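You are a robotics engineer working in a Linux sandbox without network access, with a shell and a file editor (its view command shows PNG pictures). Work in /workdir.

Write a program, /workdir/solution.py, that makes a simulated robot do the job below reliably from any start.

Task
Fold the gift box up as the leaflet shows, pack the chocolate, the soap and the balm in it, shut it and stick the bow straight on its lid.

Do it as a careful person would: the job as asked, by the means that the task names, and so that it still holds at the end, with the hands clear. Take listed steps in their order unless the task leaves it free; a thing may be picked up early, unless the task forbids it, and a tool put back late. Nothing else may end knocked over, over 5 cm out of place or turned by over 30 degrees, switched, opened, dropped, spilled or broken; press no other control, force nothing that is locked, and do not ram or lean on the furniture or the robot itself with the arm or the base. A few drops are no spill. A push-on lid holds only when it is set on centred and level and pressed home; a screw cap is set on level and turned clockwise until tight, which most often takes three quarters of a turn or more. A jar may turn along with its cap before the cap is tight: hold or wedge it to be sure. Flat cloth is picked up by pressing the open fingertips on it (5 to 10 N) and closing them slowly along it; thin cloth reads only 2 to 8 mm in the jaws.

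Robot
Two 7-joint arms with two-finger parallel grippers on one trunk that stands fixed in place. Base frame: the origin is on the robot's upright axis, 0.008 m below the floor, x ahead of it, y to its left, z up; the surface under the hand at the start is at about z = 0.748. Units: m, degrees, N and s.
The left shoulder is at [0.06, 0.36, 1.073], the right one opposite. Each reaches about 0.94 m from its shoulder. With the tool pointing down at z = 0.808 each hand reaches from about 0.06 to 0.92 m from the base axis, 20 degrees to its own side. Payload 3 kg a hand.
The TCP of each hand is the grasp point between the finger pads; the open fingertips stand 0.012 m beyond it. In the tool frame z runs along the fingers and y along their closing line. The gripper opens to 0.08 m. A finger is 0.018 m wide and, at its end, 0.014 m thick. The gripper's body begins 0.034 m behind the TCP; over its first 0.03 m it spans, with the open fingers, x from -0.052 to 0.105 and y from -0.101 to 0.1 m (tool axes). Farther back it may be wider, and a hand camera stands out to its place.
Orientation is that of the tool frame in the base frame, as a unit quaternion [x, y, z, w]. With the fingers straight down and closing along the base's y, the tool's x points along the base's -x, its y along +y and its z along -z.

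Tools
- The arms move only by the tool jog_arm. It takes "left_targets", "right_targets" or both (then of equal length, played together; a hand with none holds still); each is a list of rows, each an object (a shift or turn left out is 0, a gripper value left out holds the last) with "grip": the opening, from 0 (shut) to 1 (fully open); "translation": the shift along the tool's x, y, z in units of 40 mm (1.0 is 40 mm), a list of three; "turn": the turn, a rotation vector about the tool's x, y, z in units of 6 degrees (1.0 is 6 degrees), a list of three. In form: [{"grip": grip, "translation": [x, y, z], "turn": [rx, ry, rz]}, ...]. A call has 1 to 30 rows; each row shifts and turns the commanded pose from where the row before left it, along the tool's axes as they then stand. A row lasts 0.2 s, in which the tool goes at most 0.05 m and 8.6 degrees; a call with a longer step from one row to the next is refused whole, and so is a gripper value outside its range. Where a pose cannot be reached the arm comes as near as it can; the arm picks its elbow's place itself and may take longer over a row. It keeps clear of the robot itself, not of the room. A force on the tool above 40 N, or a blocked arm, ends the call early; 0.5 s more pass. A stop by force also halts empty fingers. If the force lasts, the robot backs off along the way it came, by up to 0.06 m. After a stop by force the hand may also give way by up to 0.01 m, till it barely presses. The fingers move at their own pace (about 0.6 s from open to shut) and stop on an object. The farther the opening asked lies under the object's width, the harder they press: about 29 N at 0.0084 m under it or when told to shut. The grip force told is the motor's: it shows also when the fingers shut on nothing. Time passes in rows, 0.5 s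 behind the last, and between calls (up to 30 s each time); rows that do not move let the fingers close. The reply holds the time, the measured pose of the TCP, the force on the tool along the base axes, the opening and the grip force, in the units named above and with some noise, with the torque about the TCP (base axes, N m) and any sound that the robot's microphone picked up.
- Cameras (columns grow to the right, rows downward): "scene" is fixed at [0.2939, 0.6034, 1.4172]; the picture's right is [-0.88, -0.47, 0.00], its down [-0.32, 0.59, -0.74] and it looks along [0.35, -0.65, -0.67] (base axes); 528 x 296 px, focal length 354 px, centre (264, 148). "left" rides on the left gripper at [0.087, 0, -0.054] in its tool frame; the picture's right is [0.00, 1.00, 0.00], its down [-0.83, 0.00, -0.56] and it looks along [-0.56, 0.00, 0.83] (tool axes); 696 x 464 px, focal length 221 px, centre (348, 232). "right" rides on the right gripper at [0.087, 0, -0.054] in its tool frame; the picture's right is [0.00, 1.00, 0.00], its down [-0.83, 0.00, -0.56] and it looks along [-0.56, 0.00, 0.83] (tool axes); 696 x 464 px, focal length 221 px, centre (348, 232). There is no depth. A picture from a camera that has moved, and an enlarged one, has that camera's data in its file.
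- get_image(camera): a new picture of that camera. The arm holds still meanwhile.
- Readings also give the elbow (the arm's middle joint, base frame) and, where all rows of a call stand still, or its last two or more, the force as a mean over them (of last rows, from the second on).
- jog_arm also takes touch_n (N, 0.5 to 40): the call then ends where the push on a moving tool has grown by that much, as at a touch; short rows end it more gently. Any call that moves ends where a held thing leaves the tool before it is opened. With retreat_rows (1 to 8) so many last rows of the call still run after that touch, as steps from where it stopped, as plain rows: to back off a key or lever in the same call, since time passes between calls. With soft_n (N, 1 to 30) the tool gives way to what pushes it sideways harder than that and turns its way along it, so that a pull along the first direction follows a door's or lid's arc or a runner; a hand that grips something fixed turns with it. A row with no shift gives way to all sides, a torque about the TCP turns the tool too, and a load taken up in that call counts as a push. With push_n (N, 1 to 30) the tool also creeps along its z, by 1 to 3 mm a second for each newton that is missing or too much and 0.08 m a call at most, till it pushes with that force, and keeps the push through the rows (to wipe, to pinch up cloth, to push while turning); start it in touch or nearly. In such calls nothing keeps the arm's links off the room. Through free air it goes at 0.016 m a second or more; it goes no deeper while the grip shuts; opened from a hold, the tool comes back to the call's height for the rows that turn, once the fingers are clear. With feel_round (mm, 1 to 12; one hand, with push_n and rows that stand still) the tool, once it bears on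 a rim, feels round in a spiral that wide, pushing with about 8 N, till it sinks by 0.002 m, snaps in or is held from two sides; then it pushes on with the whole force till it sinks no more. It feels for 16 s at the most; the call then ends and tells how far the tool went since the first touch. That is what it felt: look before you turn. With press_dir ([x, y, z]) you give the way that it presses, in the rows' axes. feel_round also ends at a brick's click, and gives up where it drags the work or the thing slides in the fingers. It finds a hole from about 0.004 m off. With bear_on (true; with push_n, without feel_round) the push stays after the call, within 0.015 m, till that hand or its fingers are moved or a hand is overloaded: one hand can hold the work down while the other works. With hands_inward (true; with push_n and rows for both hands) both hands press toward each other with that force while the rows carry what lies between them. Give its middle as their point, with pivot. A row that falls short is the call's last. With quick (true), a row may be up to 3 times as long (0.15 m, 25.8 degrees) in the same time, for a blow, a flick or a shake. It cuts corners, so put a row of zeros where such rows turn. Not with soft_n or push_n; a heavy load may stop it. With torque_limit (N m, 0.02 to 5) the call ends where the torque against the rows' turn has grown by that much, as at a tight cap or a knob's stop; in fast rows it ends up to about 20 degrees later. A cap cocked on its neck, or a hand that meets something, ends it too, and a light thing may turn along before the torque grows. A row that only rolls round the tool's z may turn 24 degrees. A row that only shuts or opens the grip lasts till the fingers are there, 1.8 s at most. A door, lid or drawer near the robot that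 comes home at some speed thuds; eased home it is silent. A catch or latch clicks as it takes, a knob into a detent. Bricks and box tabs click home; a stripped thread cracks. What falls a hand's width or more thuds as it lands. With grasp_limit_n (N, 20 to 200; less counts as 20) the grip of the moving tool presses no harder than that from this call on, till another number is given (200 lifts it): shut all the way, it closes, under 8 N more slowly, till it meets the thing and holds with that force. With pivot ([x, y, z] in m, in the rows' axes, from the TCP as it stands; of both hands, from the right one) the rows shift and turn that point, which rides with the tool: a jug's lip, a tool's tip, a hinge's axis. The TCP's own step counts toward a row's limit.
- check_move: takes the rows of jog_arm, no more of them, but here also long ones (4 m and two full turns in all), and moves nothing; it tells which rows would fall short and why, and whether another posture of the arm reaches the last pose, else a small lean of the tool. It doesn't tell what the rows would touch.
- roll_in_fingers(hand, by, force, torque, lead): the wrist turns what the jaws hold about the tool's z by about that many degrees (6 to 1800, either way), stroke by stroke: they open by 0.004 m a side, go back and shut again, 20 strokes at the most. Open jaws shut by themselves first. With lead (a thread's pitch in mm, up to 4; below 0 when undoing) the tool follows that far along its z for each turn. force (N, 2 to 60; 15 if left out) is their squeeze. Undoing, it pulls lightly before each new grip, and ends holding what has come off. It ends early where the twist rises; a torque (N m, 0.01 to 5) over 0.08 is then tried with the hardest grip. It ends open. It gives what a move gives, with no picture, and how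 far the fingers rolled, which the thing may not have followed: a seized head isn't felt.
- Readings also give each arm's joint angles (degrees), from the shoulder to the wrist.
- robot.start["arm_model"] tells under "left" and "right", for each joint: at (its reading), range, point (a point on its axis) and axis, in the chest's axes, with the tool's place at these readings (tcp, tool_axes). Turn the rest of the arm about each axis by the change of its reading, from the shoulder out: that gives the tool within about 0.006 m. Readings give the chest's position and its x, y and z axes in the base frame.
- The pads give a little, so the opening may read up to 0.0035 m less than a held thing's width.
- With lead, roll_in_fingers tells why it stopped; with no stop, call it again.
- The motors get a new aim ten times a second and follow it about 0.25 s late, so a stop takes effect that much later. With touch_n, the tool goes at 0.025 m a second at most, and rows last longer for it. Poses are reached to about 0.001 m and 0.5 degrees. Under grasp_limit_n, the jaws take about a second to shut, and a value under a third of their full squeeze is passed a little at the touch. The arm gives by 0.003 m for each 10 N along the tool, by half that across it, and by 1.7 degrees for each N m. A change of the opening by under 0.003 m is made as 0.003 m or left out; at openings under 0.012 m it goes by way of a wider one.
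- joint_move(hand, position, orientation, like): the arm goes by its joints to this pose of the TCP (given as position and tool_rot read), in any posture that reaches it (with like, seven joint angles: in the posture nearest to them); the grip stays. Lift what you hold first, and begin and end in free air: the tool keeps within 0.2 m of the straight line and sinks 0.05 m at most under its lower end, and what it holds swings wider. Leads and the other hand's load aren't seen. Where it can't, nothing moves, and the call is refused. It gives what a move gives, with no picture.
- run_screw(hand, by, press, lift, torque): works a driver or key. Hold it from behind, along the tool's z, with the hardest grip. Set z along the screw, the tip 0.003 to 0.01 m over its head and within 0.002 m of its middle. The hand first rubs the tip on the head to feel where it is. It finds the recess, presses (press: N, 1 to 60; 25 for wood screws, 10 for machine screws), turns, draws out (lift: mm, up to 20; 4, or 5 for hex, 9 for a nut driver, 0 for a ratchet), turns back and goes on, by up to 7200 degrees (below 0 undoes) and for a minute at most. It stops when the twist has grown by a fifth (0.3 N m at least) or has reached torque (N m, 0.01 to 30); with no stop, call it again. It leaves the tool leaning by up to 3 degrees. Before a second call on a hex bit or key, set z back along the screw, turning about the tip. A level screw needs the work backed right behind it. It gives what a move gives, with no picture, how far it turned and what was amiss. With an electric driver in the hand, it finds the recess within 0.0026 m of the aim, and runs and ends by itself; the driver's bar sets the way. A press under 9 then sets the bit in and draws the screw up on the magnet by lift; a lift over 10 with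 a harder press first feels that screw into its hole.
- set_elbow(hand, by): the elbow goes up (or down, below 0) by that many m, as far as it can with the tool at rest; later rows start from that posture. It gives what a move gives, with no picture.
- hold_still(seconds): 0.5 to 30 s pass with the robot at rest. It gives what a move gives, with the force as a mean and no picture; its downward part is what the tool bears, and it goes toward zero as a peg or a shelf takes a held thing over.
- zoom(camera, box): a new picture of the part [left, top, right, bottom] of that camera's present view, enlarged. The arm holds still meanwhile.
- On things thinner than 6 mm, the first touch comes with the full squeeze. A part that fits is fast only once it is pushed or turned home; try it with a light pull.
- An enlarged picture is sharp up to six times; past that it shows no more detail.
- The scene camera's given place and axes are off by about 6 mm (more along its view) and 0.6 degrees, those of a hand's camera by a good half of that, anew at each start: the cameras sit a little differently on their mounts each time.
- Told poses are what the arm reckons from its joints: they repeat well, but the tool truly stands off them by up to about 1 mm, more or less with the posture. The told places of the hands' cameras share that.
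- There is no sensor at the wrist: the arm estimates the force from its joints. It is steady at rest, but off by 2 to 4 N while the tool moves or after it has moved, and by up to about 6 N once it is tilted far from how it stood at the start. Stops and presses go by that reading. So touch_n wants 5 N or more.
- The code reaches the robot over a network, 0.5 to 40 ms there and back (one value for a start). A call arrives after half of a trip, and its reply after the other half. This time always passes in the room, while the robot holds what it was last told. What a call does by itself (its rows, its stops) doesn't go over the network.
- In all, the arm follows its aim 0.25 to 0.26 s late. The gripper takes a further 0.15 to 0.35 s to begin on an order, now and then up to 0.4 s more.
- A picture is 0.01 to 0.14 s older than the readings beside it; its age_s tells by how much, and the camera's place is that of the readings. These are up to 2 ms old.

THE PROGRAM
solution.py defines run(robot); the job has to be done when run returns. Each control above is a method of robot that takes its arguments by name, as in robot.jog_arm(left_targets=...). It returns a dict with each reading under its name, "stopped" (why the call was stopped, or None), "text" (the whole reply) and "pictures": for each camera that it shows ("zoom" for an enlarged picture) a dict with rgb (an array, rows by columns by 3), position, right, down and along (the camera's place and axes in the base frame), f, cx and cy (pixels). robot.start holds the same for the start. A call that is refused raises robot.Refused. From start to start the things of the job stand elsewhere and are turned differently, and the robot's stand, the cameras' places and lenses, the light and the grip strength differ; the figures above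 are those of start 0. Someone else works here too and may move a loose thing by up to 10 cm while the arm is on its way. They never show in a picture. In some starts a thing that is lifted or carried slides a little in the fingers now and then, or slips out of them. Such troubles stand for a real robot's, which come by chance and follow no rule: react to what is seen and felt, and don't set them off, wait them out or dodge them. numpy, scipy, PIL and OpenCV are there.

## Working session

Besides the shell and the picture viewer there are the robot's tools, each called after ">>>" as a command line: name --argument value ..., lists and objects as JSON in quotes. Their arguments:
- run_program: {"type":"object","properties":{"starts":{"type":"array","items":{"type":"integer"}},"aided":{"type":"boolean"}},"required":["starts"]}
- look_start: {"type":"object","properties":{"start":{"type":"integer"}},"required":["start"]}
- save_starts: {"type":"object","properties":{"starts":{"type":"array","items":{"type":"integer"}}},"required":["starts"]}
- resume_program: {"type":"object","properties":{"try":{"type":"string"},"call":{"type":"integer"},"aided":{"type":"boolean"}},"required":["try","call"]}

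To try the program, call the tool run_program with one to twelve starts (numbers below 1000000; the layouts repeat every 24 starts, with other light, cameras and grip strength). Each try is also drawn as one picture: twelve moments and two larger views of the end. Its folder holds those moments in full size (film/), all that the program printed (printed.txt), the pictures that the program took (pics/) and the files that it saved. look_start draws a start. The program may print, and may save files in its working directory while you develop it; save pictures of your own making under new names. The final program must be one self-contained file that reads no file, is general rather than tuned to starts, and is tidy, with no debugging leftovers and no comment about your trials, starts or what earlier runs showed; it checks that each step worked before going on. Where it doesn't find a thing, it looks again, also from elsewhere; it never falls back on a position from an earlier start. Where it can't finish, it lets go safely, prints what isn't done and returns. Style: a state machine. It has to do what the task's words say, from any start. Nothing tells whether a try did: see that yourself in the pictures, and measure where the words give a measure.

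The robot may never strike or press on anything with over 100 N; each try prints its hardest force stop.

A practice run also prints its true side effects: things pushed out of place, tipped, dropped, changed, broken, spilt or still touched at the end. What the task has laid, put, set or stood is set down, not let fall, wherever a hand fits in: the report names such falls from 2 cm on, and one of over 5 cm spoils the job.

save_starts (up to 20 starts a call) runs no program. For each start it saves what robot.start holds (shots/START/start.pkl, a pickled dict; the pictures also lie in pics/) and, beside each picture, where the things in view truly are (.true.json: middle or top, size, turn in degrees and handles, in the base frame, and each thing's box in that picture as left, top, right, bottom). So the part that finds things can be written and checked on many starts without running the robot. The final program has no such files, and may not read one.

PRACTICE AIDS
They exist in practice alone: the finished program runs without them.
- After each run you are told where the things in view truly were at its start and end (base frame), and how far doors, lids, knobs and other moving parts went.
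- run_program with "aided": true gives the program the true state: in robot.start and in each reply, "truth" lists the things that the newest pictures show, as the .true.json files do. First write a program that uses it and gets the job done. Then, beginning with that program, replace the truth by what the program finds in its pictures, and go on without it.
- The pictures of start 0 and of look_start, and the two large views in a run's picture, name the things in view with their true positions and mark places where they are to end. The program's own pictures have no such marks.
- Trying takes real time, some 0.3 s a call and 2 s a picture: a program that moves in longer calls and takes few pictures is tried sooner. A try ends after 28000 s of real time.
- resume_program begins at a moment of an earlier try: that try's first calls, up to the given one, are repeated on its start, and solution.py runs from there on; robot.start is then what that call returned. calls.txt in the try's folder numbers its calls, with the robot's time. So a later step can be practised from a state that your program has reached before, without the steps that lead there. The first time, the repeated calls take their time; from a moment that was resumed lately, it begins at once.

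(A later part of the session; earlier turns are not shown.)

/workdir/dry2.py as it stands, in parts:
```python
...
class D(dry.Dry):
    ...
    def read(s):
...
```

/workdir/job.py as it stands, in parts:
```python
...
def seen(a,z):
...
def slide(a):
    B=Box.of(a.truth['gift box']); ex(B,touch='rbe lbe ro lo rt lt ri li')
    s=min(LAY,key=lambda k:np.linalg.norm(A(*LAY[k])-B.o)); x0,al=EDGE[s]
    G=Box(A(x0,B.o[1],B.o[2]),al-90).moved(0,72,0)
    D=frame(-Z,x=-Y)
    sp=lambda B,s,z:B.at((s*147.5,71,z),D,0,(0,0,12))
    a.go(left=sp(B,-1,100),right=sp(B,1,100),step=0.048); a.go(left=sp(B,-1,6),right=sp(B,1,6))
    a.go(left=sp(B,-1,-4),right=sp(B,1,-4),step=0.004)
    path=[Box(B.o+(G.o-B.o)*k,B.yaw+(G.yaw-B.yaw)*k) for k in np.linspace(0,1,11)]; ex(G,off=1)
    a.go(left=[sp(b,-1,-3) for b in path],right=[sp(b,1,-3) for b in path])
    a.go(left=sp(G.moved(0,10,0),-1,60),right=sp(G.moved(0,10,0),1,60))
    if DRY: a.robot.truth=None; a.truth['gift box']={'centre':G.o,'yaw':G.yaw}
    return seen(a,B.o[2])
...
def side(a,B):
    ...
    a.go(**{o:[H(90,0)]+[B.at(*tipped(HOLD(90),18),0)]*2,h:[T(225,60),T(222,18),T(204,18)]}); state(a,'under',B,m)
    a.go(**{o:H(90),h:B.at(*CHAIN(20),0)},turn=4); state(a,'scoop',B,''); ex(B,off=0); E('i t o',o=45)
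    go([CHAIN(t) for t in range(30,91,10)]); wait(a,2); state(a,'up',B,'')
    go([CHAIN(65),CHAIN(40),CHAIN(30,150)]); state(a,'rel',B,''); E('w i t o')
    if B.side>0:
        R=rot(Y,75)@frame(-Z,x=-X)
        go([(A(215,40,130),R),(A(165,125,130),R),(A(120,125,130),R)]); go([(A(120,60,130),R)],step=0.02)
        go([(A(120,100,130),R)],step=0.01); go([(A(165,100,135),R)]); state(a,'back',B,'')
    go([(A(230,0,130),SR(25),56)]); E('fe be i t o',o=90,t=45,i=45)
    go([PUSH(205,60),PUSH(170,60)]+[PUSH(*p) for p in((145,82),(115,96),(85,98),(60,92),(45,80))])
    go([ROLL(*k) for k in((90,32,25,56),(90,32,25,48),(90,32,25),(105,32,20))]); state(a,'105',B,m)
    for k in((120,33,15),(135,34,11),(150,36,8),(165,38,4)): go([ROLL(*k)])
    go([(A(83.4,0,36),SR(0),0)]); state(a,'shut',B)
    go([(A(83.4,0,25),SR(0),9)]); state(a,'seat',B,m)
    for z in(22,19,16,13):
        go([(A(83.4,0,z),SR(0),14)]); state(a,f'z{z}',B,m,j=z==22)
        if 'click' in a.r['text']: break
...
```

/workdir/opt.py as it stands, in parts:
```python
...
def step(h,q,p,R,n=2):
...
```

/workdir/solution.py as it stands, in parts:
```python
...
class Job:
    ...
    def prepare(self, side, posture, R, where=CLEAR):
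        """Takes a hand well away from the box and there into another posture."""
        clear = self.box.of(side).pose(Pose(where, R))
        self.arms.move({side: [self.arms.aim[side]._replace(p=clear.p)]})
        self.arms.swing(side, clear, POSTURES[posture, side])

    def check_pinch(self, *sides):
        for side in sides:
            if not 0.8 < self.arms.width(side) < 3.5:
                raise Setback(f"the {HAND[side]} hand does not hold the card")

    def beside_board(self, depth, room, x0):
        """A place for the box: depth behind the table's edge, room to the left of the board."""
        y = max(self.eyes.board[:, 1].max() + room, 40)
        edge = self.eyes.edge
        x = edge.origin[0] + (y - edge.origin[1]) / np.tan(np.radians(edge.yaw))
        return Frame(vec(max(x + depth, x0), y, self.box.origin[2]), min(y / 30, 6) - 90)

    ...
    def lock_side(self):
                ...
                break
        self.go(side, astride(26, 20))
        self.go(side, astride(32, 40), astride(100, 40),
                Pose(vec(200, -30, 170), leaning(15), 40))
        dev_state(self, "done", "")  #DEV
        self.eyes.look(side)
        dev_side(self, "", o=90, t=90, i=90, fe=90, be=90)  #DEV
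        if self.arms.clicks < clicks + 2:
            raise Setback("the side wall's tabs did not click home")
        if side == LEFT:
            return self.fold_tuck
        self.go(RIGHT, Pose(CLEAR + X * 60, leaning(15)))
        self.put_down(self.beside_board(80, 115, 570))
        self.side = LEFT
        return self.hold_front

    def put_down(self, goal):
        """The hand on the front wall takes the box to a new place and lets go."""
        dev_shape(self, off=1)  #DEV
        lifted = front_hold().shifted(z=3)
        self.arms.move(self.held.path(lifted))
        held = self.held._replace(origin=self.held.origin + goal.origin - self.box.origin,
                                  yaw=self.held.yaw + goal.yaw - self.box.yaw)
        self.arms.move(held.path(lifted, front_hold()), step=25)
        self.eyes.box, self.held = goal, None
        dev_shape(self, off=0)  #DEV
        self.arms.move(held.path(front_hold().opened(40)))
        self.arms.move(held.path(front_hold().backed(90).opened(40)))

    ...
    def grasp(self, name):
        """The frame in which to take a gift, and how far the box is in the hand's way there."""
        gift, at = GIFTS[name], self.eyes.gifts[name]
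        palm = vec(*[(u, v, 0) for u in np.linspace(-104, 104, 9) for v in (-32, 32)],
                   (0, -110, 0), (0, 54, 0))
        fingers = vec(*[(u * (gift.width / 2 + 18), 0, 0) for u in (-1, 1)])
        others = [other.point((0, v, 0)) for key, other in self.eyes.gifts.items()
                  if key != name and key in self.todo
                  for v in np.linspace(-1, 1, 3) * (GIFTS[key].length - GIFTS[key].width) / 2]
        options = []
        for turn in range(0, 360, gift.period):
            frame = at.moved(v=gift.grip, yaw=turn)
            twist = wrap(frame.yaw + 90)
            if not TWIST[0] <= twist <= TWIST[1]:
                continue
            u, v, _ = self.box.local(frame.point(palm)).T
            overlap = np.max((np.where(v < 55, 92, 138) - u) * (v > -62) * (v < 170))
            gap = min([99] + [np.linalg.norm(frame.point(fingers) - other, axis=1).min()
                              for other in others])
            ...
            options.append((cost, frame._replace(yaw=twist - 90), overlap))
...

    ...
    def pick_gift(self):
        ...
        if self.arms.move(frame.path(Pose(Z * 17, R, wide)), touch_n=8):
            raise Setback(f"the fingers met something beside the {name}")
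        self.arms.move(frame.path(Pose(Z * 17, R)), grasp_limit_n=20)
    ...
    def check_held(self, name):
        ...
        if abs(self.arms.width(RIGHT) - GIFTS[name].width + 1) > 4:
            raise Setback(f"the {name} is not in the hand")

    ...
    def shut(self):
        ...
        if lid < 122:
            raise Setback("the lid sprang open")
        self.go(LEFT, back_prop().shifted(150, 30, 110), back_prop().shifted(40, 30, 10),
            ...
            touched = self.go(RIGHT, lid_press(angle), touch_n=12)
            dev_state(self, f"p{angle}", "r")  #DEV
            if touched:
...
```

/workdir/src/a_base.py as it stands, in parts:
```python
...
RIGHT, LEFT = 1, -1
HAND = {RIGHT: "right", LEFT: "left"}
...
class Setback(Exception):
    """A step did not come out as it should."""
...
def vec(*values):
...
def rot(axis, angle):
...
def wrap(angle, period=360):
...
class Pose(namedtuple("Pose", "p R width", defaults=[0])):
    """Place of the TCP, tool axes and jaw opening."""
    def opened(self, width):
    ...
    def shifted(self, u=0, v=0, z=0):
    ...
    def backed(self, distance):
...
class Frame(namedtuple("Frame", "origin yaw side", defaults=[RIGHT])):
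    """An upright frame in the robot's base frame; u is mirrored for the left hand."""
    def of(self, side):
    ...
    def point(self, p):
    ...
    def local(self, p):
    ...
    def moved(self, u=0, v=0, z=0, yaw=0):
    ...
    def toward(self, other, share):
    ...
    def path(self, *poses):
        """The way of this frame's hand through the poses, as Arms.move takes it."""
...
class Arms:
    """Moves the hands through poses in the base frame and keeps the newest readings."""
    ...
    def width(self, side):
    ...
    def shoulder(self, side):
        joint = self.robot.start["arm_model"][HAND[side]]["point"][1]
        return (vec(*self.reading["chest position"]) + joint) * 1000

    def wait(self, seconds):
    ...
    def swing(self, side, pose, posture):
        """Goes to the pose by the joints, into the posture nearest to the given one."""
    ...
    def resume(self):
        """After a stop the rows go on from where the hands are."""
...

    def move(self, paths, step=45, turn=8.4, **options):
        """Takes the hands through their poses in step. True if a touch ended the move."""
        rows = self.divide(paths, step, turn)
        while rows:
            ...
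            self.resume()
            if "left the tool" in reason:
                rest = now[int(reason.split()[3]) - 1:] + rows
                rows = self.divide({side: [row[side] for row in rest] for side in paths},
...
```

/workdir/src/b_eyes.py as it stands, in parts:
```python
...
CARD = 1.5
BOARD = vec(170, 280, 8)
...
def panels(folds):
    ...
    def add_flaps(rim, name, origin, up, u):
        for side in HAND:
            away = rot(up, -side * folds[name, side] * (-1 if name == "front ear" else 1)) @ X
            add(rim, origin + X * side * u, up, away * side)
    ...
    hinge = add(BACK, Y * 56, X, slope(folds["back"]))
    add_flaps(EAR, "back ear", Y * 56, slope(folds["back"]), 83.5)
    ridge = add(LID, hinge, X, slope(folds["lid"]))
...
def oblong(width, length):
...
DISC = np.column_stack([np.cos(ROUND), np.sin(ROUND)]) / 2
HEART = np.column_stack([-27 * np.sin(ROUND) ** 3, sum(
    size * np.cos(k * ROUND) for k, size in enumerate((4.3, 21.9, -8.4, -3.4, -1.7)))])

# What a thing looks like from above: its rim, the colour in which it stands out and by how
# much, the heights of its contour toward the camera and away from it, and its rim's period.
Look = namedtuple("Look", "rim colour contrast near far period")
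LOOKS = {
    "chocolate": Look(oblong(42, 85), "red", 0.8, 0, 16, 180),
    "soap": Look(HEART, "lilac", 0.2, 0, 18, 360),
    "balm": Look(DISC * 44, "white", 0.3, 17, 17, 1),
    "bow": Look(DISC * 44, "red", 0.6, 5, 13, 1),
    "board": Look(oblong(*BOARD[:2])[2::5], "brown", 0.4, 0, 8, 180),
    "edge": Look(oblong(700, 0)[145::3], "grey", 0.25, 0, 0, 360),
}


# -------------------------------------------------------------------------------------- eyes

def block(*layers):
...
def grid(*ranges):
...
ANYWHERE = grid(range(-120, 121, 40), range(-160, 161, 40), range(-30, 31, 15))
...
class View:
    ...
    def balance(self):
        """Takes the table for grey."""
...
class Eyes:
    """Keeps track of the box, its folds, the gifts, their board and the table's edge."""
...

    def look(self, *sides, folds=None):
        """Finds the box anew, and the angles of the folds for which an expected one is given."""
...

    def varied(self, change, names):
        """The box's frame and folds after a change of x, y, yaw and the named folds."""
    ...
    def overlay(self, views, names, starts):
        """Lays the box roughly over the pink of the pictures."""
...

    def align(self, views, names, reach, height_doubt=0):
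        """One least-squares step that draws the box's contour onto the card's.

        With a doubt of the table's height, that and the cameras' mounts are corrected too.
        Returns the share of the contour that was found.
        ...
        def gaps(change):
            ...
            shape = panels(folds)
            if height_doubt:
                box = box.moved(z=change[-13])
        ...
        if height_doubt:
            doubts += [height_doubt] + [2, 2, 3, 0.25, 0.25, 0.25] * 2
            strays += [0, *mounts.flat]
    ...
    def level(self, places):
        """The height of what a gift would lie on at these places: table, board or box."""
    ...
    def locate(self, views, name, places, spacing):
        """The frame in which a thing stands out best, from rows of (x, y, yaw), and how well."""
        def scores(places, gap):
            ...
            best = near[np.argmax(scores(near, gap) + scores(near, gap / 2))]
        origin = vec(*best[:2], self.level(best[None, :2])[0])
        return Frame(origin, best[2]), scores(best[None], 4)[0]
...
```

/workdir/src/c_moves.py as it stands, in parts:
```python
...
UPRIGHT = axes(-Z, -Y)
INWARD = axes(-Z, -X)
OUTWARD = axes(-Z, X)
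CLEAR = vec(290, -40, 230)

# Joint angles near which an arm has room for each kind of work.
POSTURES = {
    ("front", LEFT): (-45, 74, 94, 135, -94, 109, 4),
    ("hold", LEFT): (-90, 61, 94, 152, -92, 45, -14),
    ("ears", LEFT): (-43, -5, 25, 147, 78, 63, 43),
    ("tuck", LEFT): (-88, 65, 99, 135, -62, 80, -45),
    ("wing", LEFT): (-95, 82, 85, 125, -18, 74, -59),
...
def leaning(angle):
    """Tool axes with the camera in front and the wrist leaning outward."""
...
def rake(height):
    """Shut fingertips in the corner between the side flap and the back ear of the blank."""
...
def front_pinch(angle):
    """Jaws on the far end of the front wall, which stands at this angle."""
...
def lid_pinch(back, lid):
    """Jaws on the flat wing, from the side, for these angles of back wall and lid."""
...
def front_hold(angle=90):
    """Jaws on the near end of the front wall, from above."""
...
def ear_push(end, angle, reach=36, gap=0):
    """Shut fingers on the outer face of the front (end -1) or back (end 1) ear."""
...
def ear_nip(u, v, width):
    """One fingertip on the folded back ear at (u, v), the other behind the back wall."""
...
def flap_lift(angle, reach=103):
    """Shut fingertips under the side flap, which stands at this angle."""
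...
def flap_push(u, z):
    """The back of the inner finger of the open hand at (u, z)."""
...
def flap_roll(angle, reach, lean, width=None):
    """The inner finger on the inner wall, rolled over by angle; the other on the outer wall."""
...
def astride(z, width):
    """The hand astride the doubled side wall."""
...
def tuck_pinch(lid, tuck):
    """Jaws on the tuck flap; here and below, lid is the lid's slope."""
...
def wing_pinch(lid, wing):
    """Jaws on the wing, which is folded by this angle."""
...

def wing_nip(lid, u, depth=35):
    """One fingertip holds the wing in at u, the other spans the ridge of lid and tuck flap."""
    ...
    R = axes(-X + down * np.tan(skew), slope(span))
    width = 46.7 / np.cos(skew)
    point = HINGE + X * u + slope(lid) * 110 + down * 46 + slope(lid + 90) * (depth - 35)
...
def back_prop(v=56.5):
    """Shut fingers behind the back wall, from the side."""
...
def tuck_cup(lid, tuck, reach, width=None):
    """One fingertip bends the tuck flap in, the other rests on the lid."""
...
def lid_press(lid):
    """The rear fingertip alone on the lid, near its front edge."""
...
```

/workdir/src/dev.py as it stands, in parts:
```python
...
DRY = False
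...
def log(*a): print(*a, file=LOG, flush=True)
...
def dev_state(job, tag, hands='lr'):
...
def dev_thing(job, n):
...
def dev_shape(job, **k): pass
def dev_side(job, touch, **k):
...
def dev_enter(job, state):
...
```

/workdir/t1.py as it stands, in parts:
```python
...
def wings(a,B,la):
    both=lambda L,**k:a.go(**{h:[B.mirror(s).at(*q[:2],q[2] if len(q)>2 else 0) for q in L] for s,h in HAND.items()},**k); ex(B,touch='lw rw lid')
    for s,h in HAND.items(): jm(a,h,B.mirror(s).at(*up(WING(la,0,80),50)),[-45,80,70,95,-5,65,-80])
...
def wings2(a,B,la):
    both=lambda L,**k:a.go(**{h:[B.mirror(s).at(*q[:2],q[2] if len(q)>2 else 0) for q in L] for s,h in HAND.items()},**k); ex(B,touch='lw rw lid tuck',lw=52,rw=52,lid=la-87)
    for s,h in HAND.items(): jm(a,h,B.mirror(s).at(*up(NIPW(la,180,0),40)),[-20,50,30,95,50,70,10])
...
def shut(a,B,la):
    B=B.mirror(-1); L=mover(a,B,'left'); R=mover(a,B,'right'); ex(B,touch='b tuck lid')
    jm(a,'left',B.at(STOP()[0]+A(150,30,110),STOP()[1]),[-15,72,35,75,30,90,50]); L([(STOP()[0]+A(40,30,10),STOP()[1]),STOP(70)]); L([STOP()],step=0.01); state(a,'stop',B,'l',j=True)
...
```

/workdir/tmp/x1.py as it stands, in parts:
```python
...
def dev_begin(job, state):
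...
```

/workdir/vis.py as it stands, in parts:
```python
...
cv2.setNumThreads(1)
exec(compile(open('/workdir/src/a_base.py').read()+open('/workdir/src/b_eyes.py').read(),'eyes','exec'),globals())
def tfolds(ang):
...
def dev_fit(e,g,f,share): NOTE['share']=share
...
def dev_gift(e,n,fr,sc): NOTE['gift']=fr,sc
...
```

View /workdir/tmp/m.png

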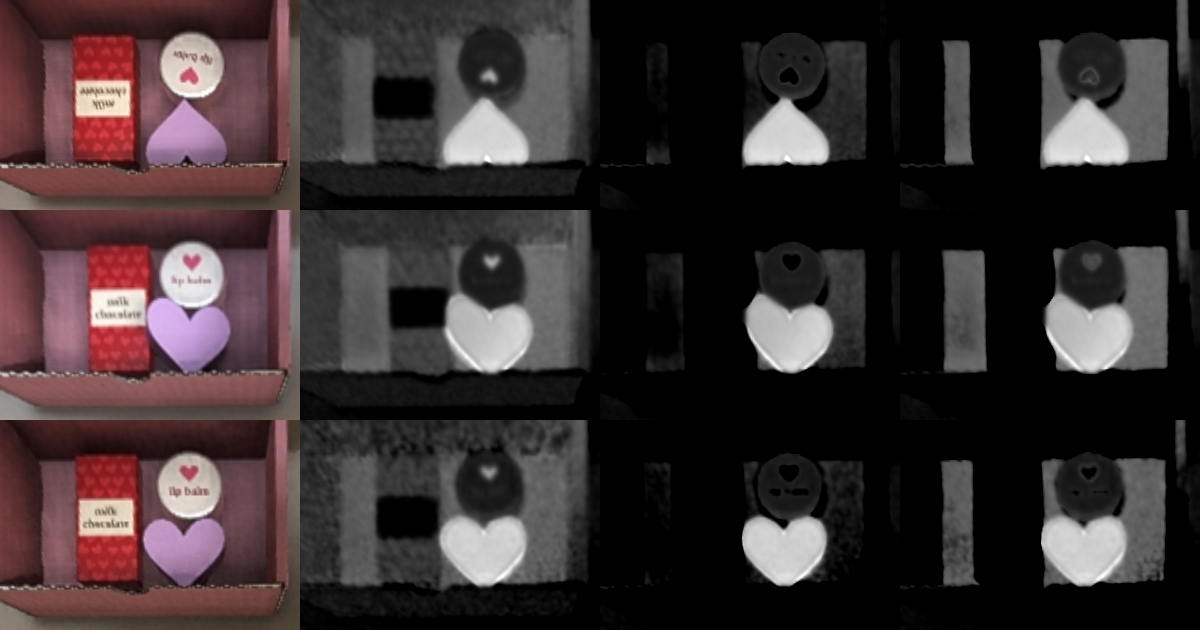

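```bash
cd /workdir && cp -r src tmp/src_ctx6 && python3 - <<'E'
s=open('src/b_eyes.py').read()
def rep(a,b):
    global s
    assert s.count(a)==1,a
    s=s.replace(a,b)
rep(s[s.index('# What a thing looks like'):s.index('# -------------------------------------------------------------------------------------- eyes')],
'''# What a thing looks like from above: its rim, the colour in which it stands out and by how
# much, the heights of its contour toward the camera and away from it, the turn after which
# it looks the same, and the least score at which it counts as seen.
Look = namedtuple("Look", "rim colour contrast near far period least")
LOOKS = {
    "chocolate": Look(oblong(42, 85), "red", 0.8, 0, 16, 180, 0.48),
    "soap": Look(HEART, "lilac", 0.2, 0, 18, 360, 0.48),
    "balm": Look(DISC * 44, "white", 0.3, 17, 17, 1, 0.83),
    "bow": Look(DISC * 44, "red", 0.6, 5, 13, 1, 0.55),
    "board": Look(oblong(*BOARD[:2])[2::5], "brown", 0.4, 0, 8, 180, 0.4),
    "edge": Look(oblong(700, 0)[145::3], "grey", 0.25, 0, 0, 360, 0.35),
}


''')
rep(s[s.index('    def look(self'):s.index('    def varied(')],
'''    def look(self, *sides, folds=None, held=False):
        """Finds the box anew, and the angles of the folds for which an expected one is given.

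        A box that is held stays where the hand has it.
        """
        views, box = [self.view(side) for side in sides], self.box
        self.fit(views, folds or {})
        if held:
            self.box = box
        return views

    def fit(self, views, folds):
        self.folds.update(folds)
        guess, names, fits = (self.box, self.folds), list(folds), []
        for starts in (None, np.zeros((1, 3)), ANYWHERE):
            if starts is not None:
                self.overlay(views, names, starts)
            for reach in (8, 5, 3, 3):
                share = self.align(views, names, reach)
            fits.append((share, self.box, self.folds))
            self.box, self.folds = guess
            if starts is not None and share > 0.8:
                break
        share, *found = max(fits, key=lambda fit: fit[0])
        dev_fit(self, found, folds, share)  #DEV
        if share < 0.6:
            raise Setback("the box is not seen as expected")
        self.box, self.folds = found

    def calibrate(self, views):
        """Finds the flat blank, and from it the table's height and the cameras' mounts."""
        for reach in (10, 8, 6, 3, 3):
            share = self.align(views, [], reach, calibrating=True)
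        dev_fit(self, (self.box, self.folds), {}, share)  #DEV
        if share < 0.8:
            raise Setback("the flat blank is not seen")

''')
rep('def align(self, views, names, reach, height_doubt=0):','def align(self, views, names, reach, calibrating=False):')
rep("With a doubt of the table's height, that and the cameras' mounts are corrected too.","When calibrating, the table's height and the cameras' mounts are corrected too.")
rep("doubts += [height_doubt] +","doubts += [10] +")
s=s.replace('if height_doubt:','if calibrating:')
rep('''"""The frame in which a thing stands out best, from rows of (x, y, yaw), and how well."""''','''"""The frame in which a thing stands out best, from rows of (x, y, yaw), or None."""''')
rep(s[s.index('        origin = vec(*best[:2]'):],
'''        frame = Frame(vec(*best[:2], self.level(best[None, :2])[0]), best[2])
        dev_gift(self, name, frame, scores(best[None], 4)[0])  #DEV
        return frame if scores(best[None], 4)[0] > look.least else None

    def find_furniture(self, views):
        """Finds the table's edge and the board with the gifts."""
        self.board = None
        places = grid(range(380, 561, 6), [100], range(-102, -77))
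        self.edge = self.locate(views, "edge", places, 6)
        places = grid(range(520, 821, 12), range(-420, 60, 12), range(-180, 0, 6))
        self.board = self.locate(views, "board", places, 12)
        if not (self.edge and self.board):
            raise Setback("the table's edge or the board is not seen")

    def board_corners(self):
        return self.board.point(grid((-0.5, 0.5), (-0.5, 0.5), [0]) * BOARD)

    def find_gift(self, views, name, around, reach):
        """Looks for a gift within reach of a point. Returns its frame if it is seen."""
        steps = np.arange(-reach, reach + 1, 5)
        places = grid(steps + around[0], steps + around[1], range(0, LOOKS[name].period, 12))
        frame = self.locate(views, name, places[places[:, 0] < 890], 5)
        if frame:
            self.gifts[name] = frame._replace(yaw=self.board.yaw) if name == "bow" else frame
        return frame and self.gifts[name]


''')
open('src/b_eyes.py','w').write(s)

s=open('src/c_moves.py').read()
rep('def wing_nip(lid, u, depth=35):','def wing_nip(lid, u, depth=35, gap=0):')
rep('width = 46.7 / np.cos(skew)','width = (46.7 + gap) / np.cos(skew)')
rep('CLEAR = vec(290, -40, 230)\n','CLEAR = vec(290, -40, 230)\nOVERVIEW = Pose(vec(20, 10, 190), UPRIGHT, 80)\n')
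open('src/c_moves.py','w').write(s)

s=open('src/a_base.py').read()
rep('vec(*self.reading["chest position"])','vec(*self.robot.start["chest position"])')
open('src/a_base.py','w').write(s)
E
cat > src/d_job.py <<'E'
# --------------------------------------------------------------------------------------- job

# period: the turn after which the jaws fit it again; grip: where they take it, along its v;
# place: its middle in the box's frame; lean: of the hand that takes it
Gift = namedtuple("Gift", "width length period grip place lean")
GIFTS = {
    "chocolate": Gift(42, 85, 180, 0, (-30.5, 4), 0),
    "soap": Gift(54, 49, 180, 10, (23, -22), 0),
    "balm": Gift(46, 46, 10, 0, (27, 27), 8),
    "bow": Gift(47, 47, 180, 0, (20, 0), 0),
}
# How far the upright right hand can turn either way.
TWIST = (-40, 140)
SIDE_FOLDS = ("front ear", "back ear", "outer", "top", "inner")


class Job:
    """The states of the job. Each does one step, checks it and returns the next state."""

    def __init__(self, robot):
        self.robot = robot
        self.arms = Arms(robot)
        self.eyes = Eyes(robot, self.arms)
        self.fallback = self.survey     # the state to go on from after a setback
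        self.side = RIGHT               # the side wall in the making
        self.side_step = self.fold_ears
        self.held = None                # the box's frame as the hand on its front wall has it
        self.lifted = None              # the frame from which the blank was lifted
        self.taken = None               # the frame in which the gift in the hand was taken
        self.todo = list(GIFTS)

    # ------------------------------------------------------------------------------- helpers

    @property
    def box(self):
        return self.eyes.box

    def go(self, side, *poses, **options):
        return self.arms.move(self.box.of(side).path(*poses), **options)

    def both(self, *poses, **options):
        paths = self.box.of(LEFT).path(*poses) | self.box.of(RIGHT).path(*poses)
        return self.arms.move(paths, **options)

    def where(self, side):
        return self.box.of(side).local(self.arms.pose(side).p)

    def shift_to(self, side, where):
        self.arms.move({side: [self.arms.aim[side]._replace(p=self.box.of(side).point(where))]})

    def prepare(self, side, posture, R, where=CLEAR):
        """Takes a hand well away from the box and there into another posture."""
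        for detour in ((0, 0, 0), (40, 0, 70), (40, -70, 30)):
            self.shift_to(side, where + detour)
            try:
                return self.arms.swing(side, self.box.of(side).pose(Pose(where + detour, R)),
                                       POSTURES[posture, side])
            except self.robot.Refused:
                log("  refused", posture, detour)  #DEV
                if not self.held:
                    self.shift_to(-side, CLEAR + (50, 0, 30))
        raise Setback(f"the {HAND[side]} arm finds no way into its posture")

    def check_pinch(self, *sides):
        for side in sides:
            if not 0.8 < self.arms.width(side) < 3.5:
                raise Setback(f"the {HAND[side]} hand does not hold the card")

    def beside_board(self, depth, room, least_x):
        """A place for the box: depth behind the table's edge, room to the left of the board."""
        y = max(self.eyes.board_corners()[:, 1].max() + room, 40)
        edge = self.eyes.edge
        x = edge.origin[0] + (y - edge.origin[1]) / np.tan(np.radians(edge.yaw))
        return Frame(vec(max(x + depth, least_x), y, self.box.origin[2]), min(y / 30, 6) - 90)

    # ----------------------------------------------------------------------------- the blank

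    def survey(self):
        eyes = self.eyes
        views = [eyes.view(side) for side in HAND]
        for view in views:
            view.balance()
        eyes.overlay(views, [], ANYWHERE)
        around = Frame(self.box.origin * (0, 1, 1) + (540, -40, 0), -90)
        for R in (rot(Z, 50) @ UPRIGHT, rot(Z, -25) @ rot(X, 20) @ UPRIGHT):
            pose = Pose(vec(170, 0, 240), R, 80)
            self.arms.move(around.of(LEFT).path(pose) | around.path(pose))
            views += [eyes.view(side) for side in HAND]
        eyes.calibrate(views)
        eyes.find_furniture(views)
        for name in self.todo[:-1]:
            eyes.find_gift(views[2::2], name, eyes.board.origin, 130)
        self.fallback = self.find_blank
        return self.slide_blank

    def find_blank(self):
        self.both(Pose(vec(150, 0, 220), UPRIGHT))
        self.eyes.look(LEFT, RIGHT, folds={name: self.eyes.folds[name]
                                           for name in ("front", "back", "lid")})
        depth = self.eyes.edge.local(self.box.point((62, -56, 0)))[1]
        return self.grip_front if 0 < depth < 26 else self.slide_blank

    def turn_blank(self):
        """The left hand turns the blank till the right hand can reach its corner."""
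        dev_shape(self, off=1)  #DEV
        self.arms.move({RIGHT: [self.arms.aim[RIGHT].shifted(v=-200)]})
        way = [self.box.moved(-110, 60, yaw=-angle).moved(110, -60) for angle in range(0, 25, 4)]
        self.arms.move({LEFT: [self.box.pose(rake(height)) for height in (90, 6)]})
        self.arms.move({LEFT: [self.box.pose(rake(-5))]}, step=1.5)
        self.arms.move({LEFT: [at.pose(rake(-4)) for at in way]}, step=10)
        self.eyes.box = way[-1]
        self.arms.move({LEFT: [self.box.pose(rake(60).shifted(v=10))]})
        dev_state(self, "turned")  #DEV
        self.go(LEFT, Pose(vec(150, 0, 220), UPRIGHT))
        self.eyes.look(LEFT)
        return self.slide_blank

    def slide_blank(self):
        """Both hands draw the blank forward till its front wall overhangs the table's edge."""
        dev_shape(self, touch="rbe lbe ro lo rt lt ri li")  #DEV
        if np.linalg.norm(self.box.point(rake(0).p) - self.arms.shoulder(RIGHT)) > 870:
            return self.turn_blank
        self.both(rake(90), rake(6))
        self.both(rake(-5), step=1.5)
        dev_state(self, "down")  #DEV
        dev_shape(self, off=1)  #DEV
        felt = np.mean([self.where(side)[2] for side in HAND]) - rake(-CARD / 2).p[2]
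        felt *= not DRY  #DEV
        start, edge = self.box.moved(z=np.clip(felt, -2, 2)), self.eyes.edge
        along, _, height = edge.local(start.origin)
        goal = edge.moved(along, 66, height)
        goal = goal.moved(min(0, goal.local(self.eyes.board_corners())[:, 0].min() - 235))
        way = [start.toward(goal, share) for share in np.linspace(0, 1, 11)]
        self.arms.move({side: [at.of(side).pose(rake(-3)) for at in way] for side in HAND})
        self.eyes.box = goal
        dev_state(self, "slid")  #DEV
        self.both(rake(60).shifted(v=10))
        return self.find_blank

    def grip_front(self):
        dev_shape(self, off=0, touch="f")  #DEV
        low = front_pinch(max(self.eyes.folds["front"], 15))
        self.prepare(RIGHT, "lid", lid_pinch(-19.5, 0).R)
        self.prepare(LEFT, "front", front_pinch(70).R, vec(-50, -40, 180))
        self.go(LEFT, front_pinch(40).backed(52).opened(50), low.backed(45).opened(50))
        self.go(LEFT, low.opened(50), step=20)
        self.go(LEFT, low)
        dev_state(self, "low", "l")  #DEV
        self.check_pinch(LEFT)
        return self.fold_back if self.eyes.folds["back"] < 60 else self.fold_front

    def fold_back(self):
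        """The left hand lifts the blank; the right one takes it by a wing and folds the back up."""
        def raised(frame, back, lid, lift, tilt):
            poses = {LEFT: front_pinch(15), RIGHT: lid_pinch(back, lid)}
            return {side: frame.of(side).pose(pose.tipped(tilt, -56).shifted(z=lift))
                    for side, pose in poses.items()}

        def carry(*stages, **options):
            self.arms.move({side: [stage[side] for stage in stages] for side in HAND}, **options)
            self.check_pinch(LEFT, RIGHT)

        dev_shape(self, off=1)  #DEV
        low, wing = front_pinch(15), lid_pinch(0, 0).tipped(-19.5, -56).shifted(z=210)
        self.lifted = home = self.box
        self.go(LEFT, low.shifted(z=40), low.shifted(-20, 15, 100), step=30)
        self.eyes.box = Frame(vec(560, 130, home.origin[2]), -90)
        self.arms.move(self.box.of(LEFT).path(low.shifted(z=210))
                       | self.box.path(wing.backed(70).opened(60)), step=30)
        self.check_pinch(LEFT)
        self.go(RIGHT, wing.opened(60), step=25)
        self.go(RIGHT, wing)
        dev_state(self, "wing", "r")  #DEV
        self.check_pinch(LEFT, RIGHT)
        halfway, self.eyes.box = self.box.toward(home, 0.5), home
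        carry(raised(halfway, 15, 24, 130, -3), raised(home, 50, 28, 60, 0), turn=6)
        self.arms.wait(4)
        dev_state(self, "lid", "")  #DEV
        carry(*[raised(home, *stage) for stage in (
            (70, 20, 50, 0), (90, 12, 45, 0), (105, 8, 45, -2), (120, 6, 48, -6),
            (132, 4, 55, -10), (143, 3, 62, -14))], turn=6)
        self.eyes.folds.update(back=77, lid=88)
        self.arms.wait(12)
        dev_state(self, "b141")  #DEV
        carry(*[raised(home, *stage) for stage in (
            (125, 5, 52, -8), (110, 8, 45, -3), (95, 9, 40, 0), (84, 9, 35, 0))])
        wing = lid_pinch(84, 9).shifted(z=35).opened(70)
        away = Pose(CLEAR + X * 50, lid_pinch(60, 0).R, 70)
        self.go(RIGHT, wing)
        self.arms.move({RIGHT: [home.pose(wing.backed(70).shifted(z=20)),
                                self.beside_board(72, 250, 575).pose(away)]})
        dev_state(self, "b", "")  #DEV
        self.go(LEFT, low, step=10)
        self.lifted = None
        return self.fold_front

    def fold_front(self):
        dev_shape(self, off=0, b=84, lid=9, f=90, touch="f rw")  #DEV
        self.go(LEFT, *[front_pinch(angle).shifted(z=-1) for angle in range(30, 91, 15)])
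        self.eyes.box, self.eyes.folds["front"] = self.beside_board(72, 250, 575), 50
        dev_shape(self)  #DEV
        self.go(LEFT, front_pinch(90), step=15)
        self.arms.wait(2)
        dev_state(self, "f90", "l")  #DEV
        self.check_pinch(LEFT)
        dev_shape(self, f=52)  #DEV
        self.go(LEFT, *[front_pinch(angle) for angle in (75, 62, 51)])
        self.go(LEFT, front_pinch(51).opened(30))
        self.go(LEFT, front_pinch(51).backed(40).opened(30))
        dev_state(self, "f", "")  #DEV
        return self.hold_front

    # ------------------------------------------------------------------------ the side walls

    def hold_front(self):
        """One hand holds the front wall upright, so that the other can make its side wall."""
        self.fallback, holder, folds = self.hold_front, -self.side, self.eyes.folds
        moves = {holder: ("hold", front_hold(70).R, vec(40, -80, 190)),
                 self.side: ("ears", ear_push(-1, 0).R)}
        for side in (LEFT, RIGHT):
            self.prepare(side, *moves[side])
        loose = ["front", "back", "lid"]
        loose += [(name, self.side) for name in SIDE_FOLDS if folds[name, self.side]]
        self.eyes.look(LEFT, RIGHT, folds={name: folds[name] for name in loose})
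        angle = np.clip(self.eyes.folds["front"], 49, 90)
        hold = front_hold(angle)
        self.go(holder, hold.backed(90).opened(30), hold.backed(25).opened(30))
        self.go(holder, hold.opened(30), step=10)
        self.go(holder, hold)
        dev_state(self, "pinch", HAND[holder][0])  #DEV
        self.check_pinch(holder)
        dev_shape(self, f=90)  #DEV
        self.held, self.eyes.folds["front"] = self.box.of(holder), 90
        self.go(holder, *[front_hold(angle + (90 - angle) * share).shifted(z=-3 * share)
                          for share in (1 / 3, 2 / 3, 1)])
        return self.side_step

    def fold_ears(self):
        side = self.side
        dev_side(self, "fe")  #DEV
        self.go(side, ear_push(-1, 0, 50, 12).shifted(z=50), ear_push(-1, 0, 36, 10))
        dev_side(self, "fe", fe=138)  #DEV
        self.eyes.folds["front ear", side] = 80
        self.go(side, *[ear_push(-1, *stage) for stage in (
            (20, 31), (40, 27), (60, 25), (80, 28), (100, 36), (115, 38), (128, 30), (139, 30))])
        self.arms.wait(5)
        dev_state(self, "fe", HAND[side][0])  #DEV
        dev_side(self, "fe", fe=80)  #DEV
        self.go(side, *[ear_push(-1, angle, 30) for angle in (120, 100, 85, 75)],
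                ear_push(-1, 90, 36, 60).shifted(z=15), ear_push(1, 30, 78, 0).shifted(z=20),
                ear_push(1, 0, 70, 20).shifted(z=20), ear_push(1, 0, 45, 16).shifted(z=12))
        dev_side(self, "be", be=138, b=87)  #DEV
        self.eyes.folds["back ear", side] = 84
        self.go(side, *[ear_push(1, *stage) for stage in (
            (0, 42), (20, 40), (40, 36), (60, 34), (80, 32), (100, 32))])
        self.go(side, ear_nip(100, 34, 0), ear_nip(102, 34, 36))
        for stage in ((88, 35, 34), (76, 38, 26), (66, 39, 22), (66, 42, 19)):
            self.go(side, ear_nip(*stage))
        self.arms.wait(7)
        dev_state(self, "be", HAND[side][0])  #DEV
        dev_side(self, "be", be=80)  #DEV
        self.go(side, *[ear_nip(u, 36, 24) for u in (68, 74, 80, 86, 92, 98, 125)], SIDE_VIEW)
        dev_state(self, "ears", "")  #DEV
        ears = {("front ear", side): 80, ("back ear", side): 84}
        self.eyes.look(side, folds={"back": 86, "lid": 95} | ears, held=True)
        if min(self.eyes.folds[ear] for ear in ears) < 50:
            raise Setback("the ears do not stay folded in")
        return self.raise_side

    def raise_side(self):
        """The box is tipped, so that the fingertips get under its side flap and can raise it."""
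        self.side_step, side = self.raise_side, self.side
        dev_shape(self, off=1)  #DEV
        tipped, under = front_hold().tipped(-21, 56), flap_lift(0, 118).shifted(z=24)
        self.arms.move(self.held.path(front_hold(), tipped, tipped)
                       | self.box.of(side).path(under.shifted(u=21, z=42), under.shifted(u=18),
                                                under))
        self.arms.move(self.held.path(front_hold().shifted(z=-3))
                       | self.box.of(side).path(flap_lift(20)), turn=4)
        dev_state(self, "scoop", "")  #DEV
        dev_side(self, "i t o", o=45, off=0)  #DEV
        self.check_pinch(-side)
        self.go(side, *[flap_lift(angle) for angle in range(30, 91, 10)])
        self.arms.wait(2)
        self.go(side, flap_lift(65), flap_lift(40), flap_lift(30, 150), SIDE_VIEW)
        dev_state(self, "raised", "")  #DEV
        back = 75 if side == RIGHT else 89
        self.eyes.look(side, folds={"back": back, "lid": back + 9, ("outer", side): 44}, held=True)
        if self.eyes.folds["outer", side] < 28:
            raise Setback("the side flap was not raised")
        return self.right_back

    def right_back(self):
        """Pushes the back wall upright by the lid's wing, or the side wall would jam on its ear."""
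        self.side_step, side = self.right_back, self.side
        dev_side(self, "w i t o")  #DEV
        if side == RIGHT:
            behind = Pose(vec(120, 125, 130), rot(Y, 75) @ INWARD)
            self.go(side, behind.shifted(95, -85), behind.shifted(u=45), behind)
            self.go(side, behind.shifted(v=-65), step=20)
            self.go(side, behind.shifted(v=-25), step=10)
            self.go(side, behind.shifted(45, -25, 5))
            dev_state(self, "back", "")  #DEV
        return self.lock_side

    def lock_side(self):
        """Rolls the side flap over the ears and presses it down till its tabs click home."""
        side, clicks = self.side, self.arms.clicks + 2
        self.go(side, Pose(vec(230, 0, 130), leaning(25), 56))
        dev_side(self, "fe be i t o", o=90, t=45, i=45)  #DEV
        self.eyes.folds.update({(name, side): 90 for name in SIDE_FOLDS})
        self.go(side, *[flap_push(*stage) for stage in (
            (205, 60), (170, 60), (145, 82), (115, 96), (85, 98), (60, 92), (45, 80))])
        self.go(side, flap_roll(90, 32, 25, 56), flap_roll(90, 32, 25, 48),
                flap_roll(90, 32, 25), flap_roll(105, 32, 20))
        dev_state(self, "105", HAND[side][0])  #DEV
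        for stage in ((120, 33, 15), (135, 35, 11), (150, 39, 6)):
            self.go(side, flap_roll(*stage))
        for depth in (20, 17, 14, 14):
            if self.arms.clicks < clicks and self.squeeze_side():
                for pose in (astride(25, 0), astride(25, 9), astride(24, 0), astride(depth, 0),
                             astride(depth, 20)):
                    if self.arms.clicks < clicks:
                        self.go(side, pose, step=2.5)
                        dev_state(self, "seat", HAND[side][0])  #DEV
        self.go(side, astride(26, 20))
        self.go(side, astride(32, 40), astride(100, 40),
                Pose(vec(200, -30, 170), leaning(15), 40))
        dev_state(self, "done", "")  #DEV
        if self.arms.clicks < clicks:
            raise Setback("the side wall's tabs did not click home")
        self.eyes.folds["back"] = 88 if side == RIGHT else 90
        if side == LEFT:
            return self.fold_tuck
        self.side, self.side_step = LEFT, self.fold_ears
        self.go(RIGHT, Pose(CLEAR + X * 60, leaning(15)))
        self.put_down(self.beside_board(80, 115, 570))
        return self.hold_front

    def squeeze_side(self):
        """Squeezes the inner wall against the outer one. True if they have come together."""
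        side = self.side
        self.go(side, flap_roll(160, 43, 2))
        self.go(side, astride(30, 0), jolts=2)
        for _ in range(3):
            if self.arms.width(side) > 7.5:
                self.arms.wait(1.5)
        dev_state(self, "shut", HAND[side][0])  #DEV
        return self.arms.width(side) <= 7.5

    def put_down(self, goal):
        """The hand on the front wall takes the box to a new place and lets go."""
        dev_shape(self, off=1)  #DEV
        holder, lifted = self.held.side, front_hold().shifted(z=3)
        self.go(holder, lifted)
        self.eyes.box = goal
        self.go(holder, lifted, front_hold(), step=25)
        dev_shape(self, off=0)  #DEV
        self.held = None
        self.go(holder, front_hold().opened(40))
        self.go(holder, front_hold().backed(90).opened(40))

    def fold_tuck(self):
        """Creases the tuck flap and bends the lid back, out of the way of the packing."""
        self.side_step = self.fold_tuck
        dev_shape(self, touch="f tuck")  #DEV
        self.go(LEFT, Pose(CLEAR, leaning(35), 70))
        self.eyes.look(LEFT, folds={name: self.eyes.folds[name] for name in ("lid", "tuck")},
                       held=True)
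        self.prepare(LEFT, "tuck", tuck_pinch(87, 0).R)
        lid, tuck = self.eyes.folds["lid"], self.eyes.folds["tuck"]
        pinch = tuck_pinch(lid, tuck)
        above = pinch.backed(55).opened(70)
        self.go(LEFT, above.shifted(u=150), above)
        self.go(LEFT, pinch.opened(70), step=30)
        self.go(LEFT, pinch)
        dev_state(self, "pinch", "l")  #DEV
        self.check_pinch(LEFT, RIGHT)
        dev_shape(self, lid=-50, tuck=108)  #DEV
        self.eyes.folds.update(lid=61, tuck=60)
        self.go(LEFT, *[tuck_pinch(lid + (35 - lid) * share, tuck + (108 - tuck) * share)
                        for share in np.linspace(0, 1, 9)])
        self.arms.wait(4)
        dev_state(self, "fold", "l")  #DEV
        self.check_pinch(LEFT, RIGHT)
        dev_shape(self, lid=-30, tuck=61)  #DEV
        rest = tuck_pinch(58, 60)
        self.go(LEFT, tuck_pinch(43, 92), tuck_pinch(51, 76), rest)
        self.go(LEFT, rest.opened(60))
        away = rest.backed(54).opened(60)
        self.go(LEFT, away, away.shifted(u=260))
        dev_state(self, "off", "")  #DEV
        self.fallback = self.begin_packing
        place = self.beside_board(80, 160, 570)
        overlap = max([-8] + [self.grasp(name, place)[1] for name in self.eyes.gifts])
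        self.put_down(place.moved(-overlap - 8))
        return self.begin_packing

    # ----------------------------------------------------------------------------- the gifts

    def grasp(self, name, box):
        """The frame in which to take a gift, and how far the box is in the hand's way there."""
        gift, at = GIFTS[name], self.eyes.gifts[name]
        palm = vec(*[(u, v, 0) for u in np.linspace(-104, 104, 9) for v in (-32, 32)],
                   (0, -110, 0), (0, 54, 0))
        fingers = vec(*[(u * (gift.width / 2 + 18), 0, 0) for u in (-1, 1)])
        others = [other.point((0, v, 0)) for key, other in self.eyes.gifts.items()
                  if key != name and key in self.todo
                  for v in np.linspace(-1, 1, 3) * (GIFTS[key].length - GIFTS[key].width) / 2]
        options = []
        for turn in range(0, 360, gift.period):
            frame = at.moved(v=gift.grip, yaw=turn)
            twist = wrap(frame.yaw + 90)
            if not TWIST[0] <= twist <= TWIST[1]:
                continue
            u, v, _ = box.local(frame.point(palm)).T
            overlap = np.max(np.where((v > -62) & (v < 170), np.where(v < 55, 92, 138) - u, -99))
            gap = min([99] + [np.linalg.norm(frame.point(fingers) - other, axis=1).min()
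                              for other in others])
            cost = max(overlap, 0) + 5 * max(38 - gap, 0) + 0.05 * abs(twist)
            options.append((cost, frame._replace(yaw=twist - 90), overlap))
        return min(options, key=lambda option: option[0])[1:]

    def holds(self, name):
        return abs(self.arms.width(RIGHT) - GIFTS[name].width + 1) < 4

    def check_held(self, name):
        if not self.holds(name):
            raise Setback(f"the {name} is not in the hand")

    def begin_packing(self):
        self.shift_to(LEFT, CLEAR)
        self.prepare(RIGHT, "upright", UPRIGHT)
        return self.inspect_box

    def inspect_box(self):
        """Sees which gifts lie in the box."""
        self.go(RIGHT, OVERVIEW)
        views = self.eyes.look(LEFT, RIGHT, folds={"lid": 61})
        self.todo = [name for name in GIFTS if name == "bow"
                     or not self.eyes.find_gift(views[1:], name, self.box.origin, 60)]
        return self.fold_wings if self.todo == ["bow"] else self.seek_gift

    def seek_gift(self):
        """Looks for the next gift over its board, then on the table round about."""
        board = self.eyes.board.origin
        between = (board + self.box.point(X * 60)) / 2
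        for spot in (board, between, board - X * 100, board - Y * 150):
            self.arms.move(self.box._replace(origin=spot).path(Pose(vec(0, -20, 190), UPRIGHT, 80)))
            views = [self.eyes.view(RIGHT)]
            names = self.todo[:-1] or self.todo
            if [self.eyes.find_gift(views, name, spot, 160) for name in names][0]:
                return self.pick_gift
        raise Setback(f"the {self.todo[0]} is nowhere to be seen")

    def make_room(self):
        """Takes the box by its side wall and slides it away from the next gift."""
        distance = self.grasp(self.todo[0], self.box)[1] + 10
        grip = astride(50, 0) if self.todo[0] != "bow" else astride(50, 0).shifted(u=17.5)
        free = grip.opened(36) if self.todo[0] != "bow" else grip.shifted(u=18)
        self.go(RIGHT, free.shifted(u=50, z=80), free.shifted(z=40))
        self.go(RIGHT, free, step=15)
        self.go(RIGHT, grip, step=3)
        self.eyes.box = self.box.moved(-distance)
        dev_shape(self)  #DEV
        self.go(RIGHT, grip, step=4)
        self.go(RIGHT, free)
        self.go(RIGHT, free.shifted(z=80))
        return self.inspect_box if self.todo[0] != "bow" else self.inspect_lid

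    def pick_gift(self):
        name = self.todo[0]
        gift = GIFTS[name]
        R, wide = rot(X, gift.lean) @ UPRIGHT, gift.width + 20
        for height in (110, 45):
            frame, overlap = self.grasp(name, self.box)
            if overlap > 0 and frame.origin[2] < self.box.origin[2] + 30:
                return self.make_room
            self.arms.move(frame.path(Pose(Z * height, R, wide)))
            if not self.eyes.find_gift([self.eyes.view(RIGHT)], name, frame.origin, 110):
                raise Setback(f"the {name} is no longer where it was")
        if np.linalg.norm(self.grasp(name, self.box)[0].origin - frame.origin) > 8:
            self.arms.move(frame.path(Pose(Z * 110, R, wide)))
            return self.seek_gift
        frame = self.grasp(name, self.box)[0]
        self.arms.move(frame.path(Pose(Z * 40, R, wide)))
        if self.arms.move(frame.path(Pose(Z * 17, R, wide)), touch_n=8, step=3):
            raise Setback(f"the fingers met something beside the {name}")
        self.arms.move(frame.path(Pose(Z * 17, R)), grasp_limit_n=20)
        dev_state(self, name, "r")  #DEV
        self.check_held(name)
        self.taken = frame
        self.arms.move(frame.path(Pose(Z * 100, R)))
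        self.check_held(name)
        return self.lay_bow if name == "bow" else self.pack_gift

    def pack_gift(self):
        name = self.todo[0]
        gift = GIFTS[name]
        offset = self.taken.local(self.eyes.gifts[name].origin)
        u, v = gift.place - offset[:2]
        low = Pose(vec(u, v, 29 + gift.lean / 4), rot(X, gift.lean) @ UPRIGHT)
        above = low._replace(p=vec(u, min(v, -10), 105))
        self.go(RIGHT, above._replace(p=vec(200, -10, 105)), above, step=30)
        self.check_held(name)
        dev_look(self, RIGHT)  #DEV
        self.go(RIGHT, low.shifted(z=26), low.shifted(z=8), step=30)
        self.go(RIGHT, low, step=3)
        dev_state(self, "down", "r")  #DEV
        self.taken, width = None, self.arms.width(RIGHT) + 5
        self.go(RIGHT, low.opened(width))
        self.go(RIGHT, low.shifted(z=21).opened(width), above.opened(width), grasp_limit_n=200)
        dev_thing(self, name)  #DEV
        return self.inspect_box

    # ------------------------------------------------------------------------------- the lid

    def fold_wings(self):
        self.fallback = self.fold_wings
        dev_shape(self, touch="lw rw lid")  #DEV
        for side in HAND:
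            self.prepare(side, "wing", wing_pinch(60, 0).R)
        self.eyes.look(LEFT, RIGHT, folds={"lid": 61})
        lid = self.eyes.folds["lid"]
        pinch = {side: self.box.of(side).pose(wing_pinch(lid, self.eyes.folds["wing", side]))
                 for side in HAND}
        self.arms.move({side: [pinch[side].backed(60).opened(60)] for side in HAND})
        self.arms.move({side: [pinch[side].opened(60)] for side in HAND}, step=30)
        self.arms.move({side: [pinch[side]] for side in HAND})
        dev_state(self, "pinch")  #DEV
        self.check_pinch(LEFT, RIGHT)
        dev_shape(self, lid=-37)  #DEV
        self.both(wing_pinch(50, 10))
        for side, rest in ((RIGHT, 35), (LEFT, 52)):
            dev_shape(self, **{HAND[side][0] + "w": 100})  #DEV
            self.eyes.folds["wing", side] = 52
            self.go(side, *[wing_pinch(50, angle) for angle in np.linspace(25, 100, 6)])
            self.arms.wait(4)
            dev_state(self, "fold", HAND[side][0])  #DEV
            self.check_pinch(LEFT, RIGHT)
            dev_shape(self, **{HAND[side][0] + "w": 50})  #DEV
            self.go(side, *[wing_pinch(50, angle) for angle in np.linspace(85, rest, 4)])
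        dev_shape(self, lid=-19)  #DEV
        rest, self.eyes.folds["lid"] = wing_pinch(68, 52), 68
        self.both(rest)
        self.both(rest.opened(30))
        self.both(rest.backed(50).opened(30), Pose(vec(240, 20, 200), leaning(45), 30))
        dev_state(self, "off", "")  #DEV
        return self.insert_wings

    def insert_wings(self):
        """Both hands hold the wings in and lower the lid till they are caught in the box."""
        self.fallback = self.insert_wings
        dev_shape(self, touch="lw rw lid tuck", lw=52, rw=52)  #DEV
        for side in HAND:
            self.prepare(side, "nip", wing_nip(66, 0).R)
        self.eyes.look(LEFT, RIGHT, folds={"lid": self.eyes.folds["lid"]})
        lid = self.eyes.folds["lid"]
        if lid > 122:
            return self.shut_lid
        self.both(wing_nip(lid, 180, 0, 8), wing_nip(lid, 128, 20, 8))
        dev_shape(self, lw=104, rw=104)  #DEV
        self.both(wing_nip(lid, 100, gap=8), wing_nip(lid, 77, gap=8), step=8)
        self.both(wing_nip(lid, 69), step=8)
        dev_state(self, "in")  #DEV
        dev_look(self, LEFT, RIGHT)  #DEV
        dev_shape(self, off=1)  #DEV
        for shares in np.linspace(1 / 9, 1, 9).reshape(3, 3):
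            self.both(*[wing_nip(lid + (140 - lid) * share, 69) for share in shares], step=10)
            dev_state(self, "roll")  #DEV
            dev_look(self, LEFT, RIGHT)  #DEV
        dev_shape(self, off=0, lid=53, lw=88, rw=88)  #DEV
        self.eyes.folds.update({"lid": 138, ("wing", LEFT): 88, ("wing", RIGHT): 88})
        self.both(wing_nip(140, 97), step=6)
        dev_shape(self, lid=75)  #DEV
        self.both(wing_nip(150, 97), wing_nip(162, 97), step=10)
        self.arms.wait(6)
        dev_state(self, "down")  #DEV
        dev_shape(self, off=1)  #DEV
        self.both(*[wing_nip(angle, 97) for angle in (150, 138, 122)], step=10)
        self.both(wing_nip(118, 170))
        dev_state(self, "off", "")  #DEV
        dev_shape(self, off=0, lid=50)  #DEV
        return self.shut_lid

    def shut_lid(self):
        """The left hand props the box; the right one tucks the flap in and presses the lid home."""
        dev_shape(self, touch="b tuck lid")  #DEV
        self.prepare(LEFT, "prop", back_prop().R)
        self.prepare(RIGHT, "cup", lid_press(180).R)
        self.eyes.look(LEFT, RIGHT, folds={"lid": self.eyes.folds["lid"], "tuck": 60})
        lid = self.eyes.folds["lid"]
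        if lid < 122:
            raise Setback("the lid sprang open")
        self.go(LEFT, back_prop().shifted(150, 30, 110), back_prop().shifted(40, 30, 10),
                back_prop(70))
        self.go(LEFT, back_prop(), step=5)
        cup = tuck_cup(lid, 57, 36, 76)
        self.go(RIGHT, cup.shifted(150, -60, 60), cup.shifted(z=40))
        for stage in ((lid, 57, 36, 76), (lid + 1, 75, 36, 76), (lid + 2, 95, 36, 76),
                      (lid + 3, 113, 36, 60), (max(lid + 4, 144), 113, 35), (151, 113, 32),
                      (158, 110, 28)):
            dev_shape(self, lid=stage[0] - 87, tuck=stage[1])  #DEV
            self.go(RIGHT, tuck_cup(*stage), step=12)
        dev_state(self, "cup", "r")  #DEV
        self.go(RIGHT, lid_press(158), step=10)
        for angle in (168, 176, 180, 182):
            dev_shape(self, lid=angle - 87, tuck=90)  #DEV
            touched = self.go(RIGHT, lid_press(angle), touch_n=12)
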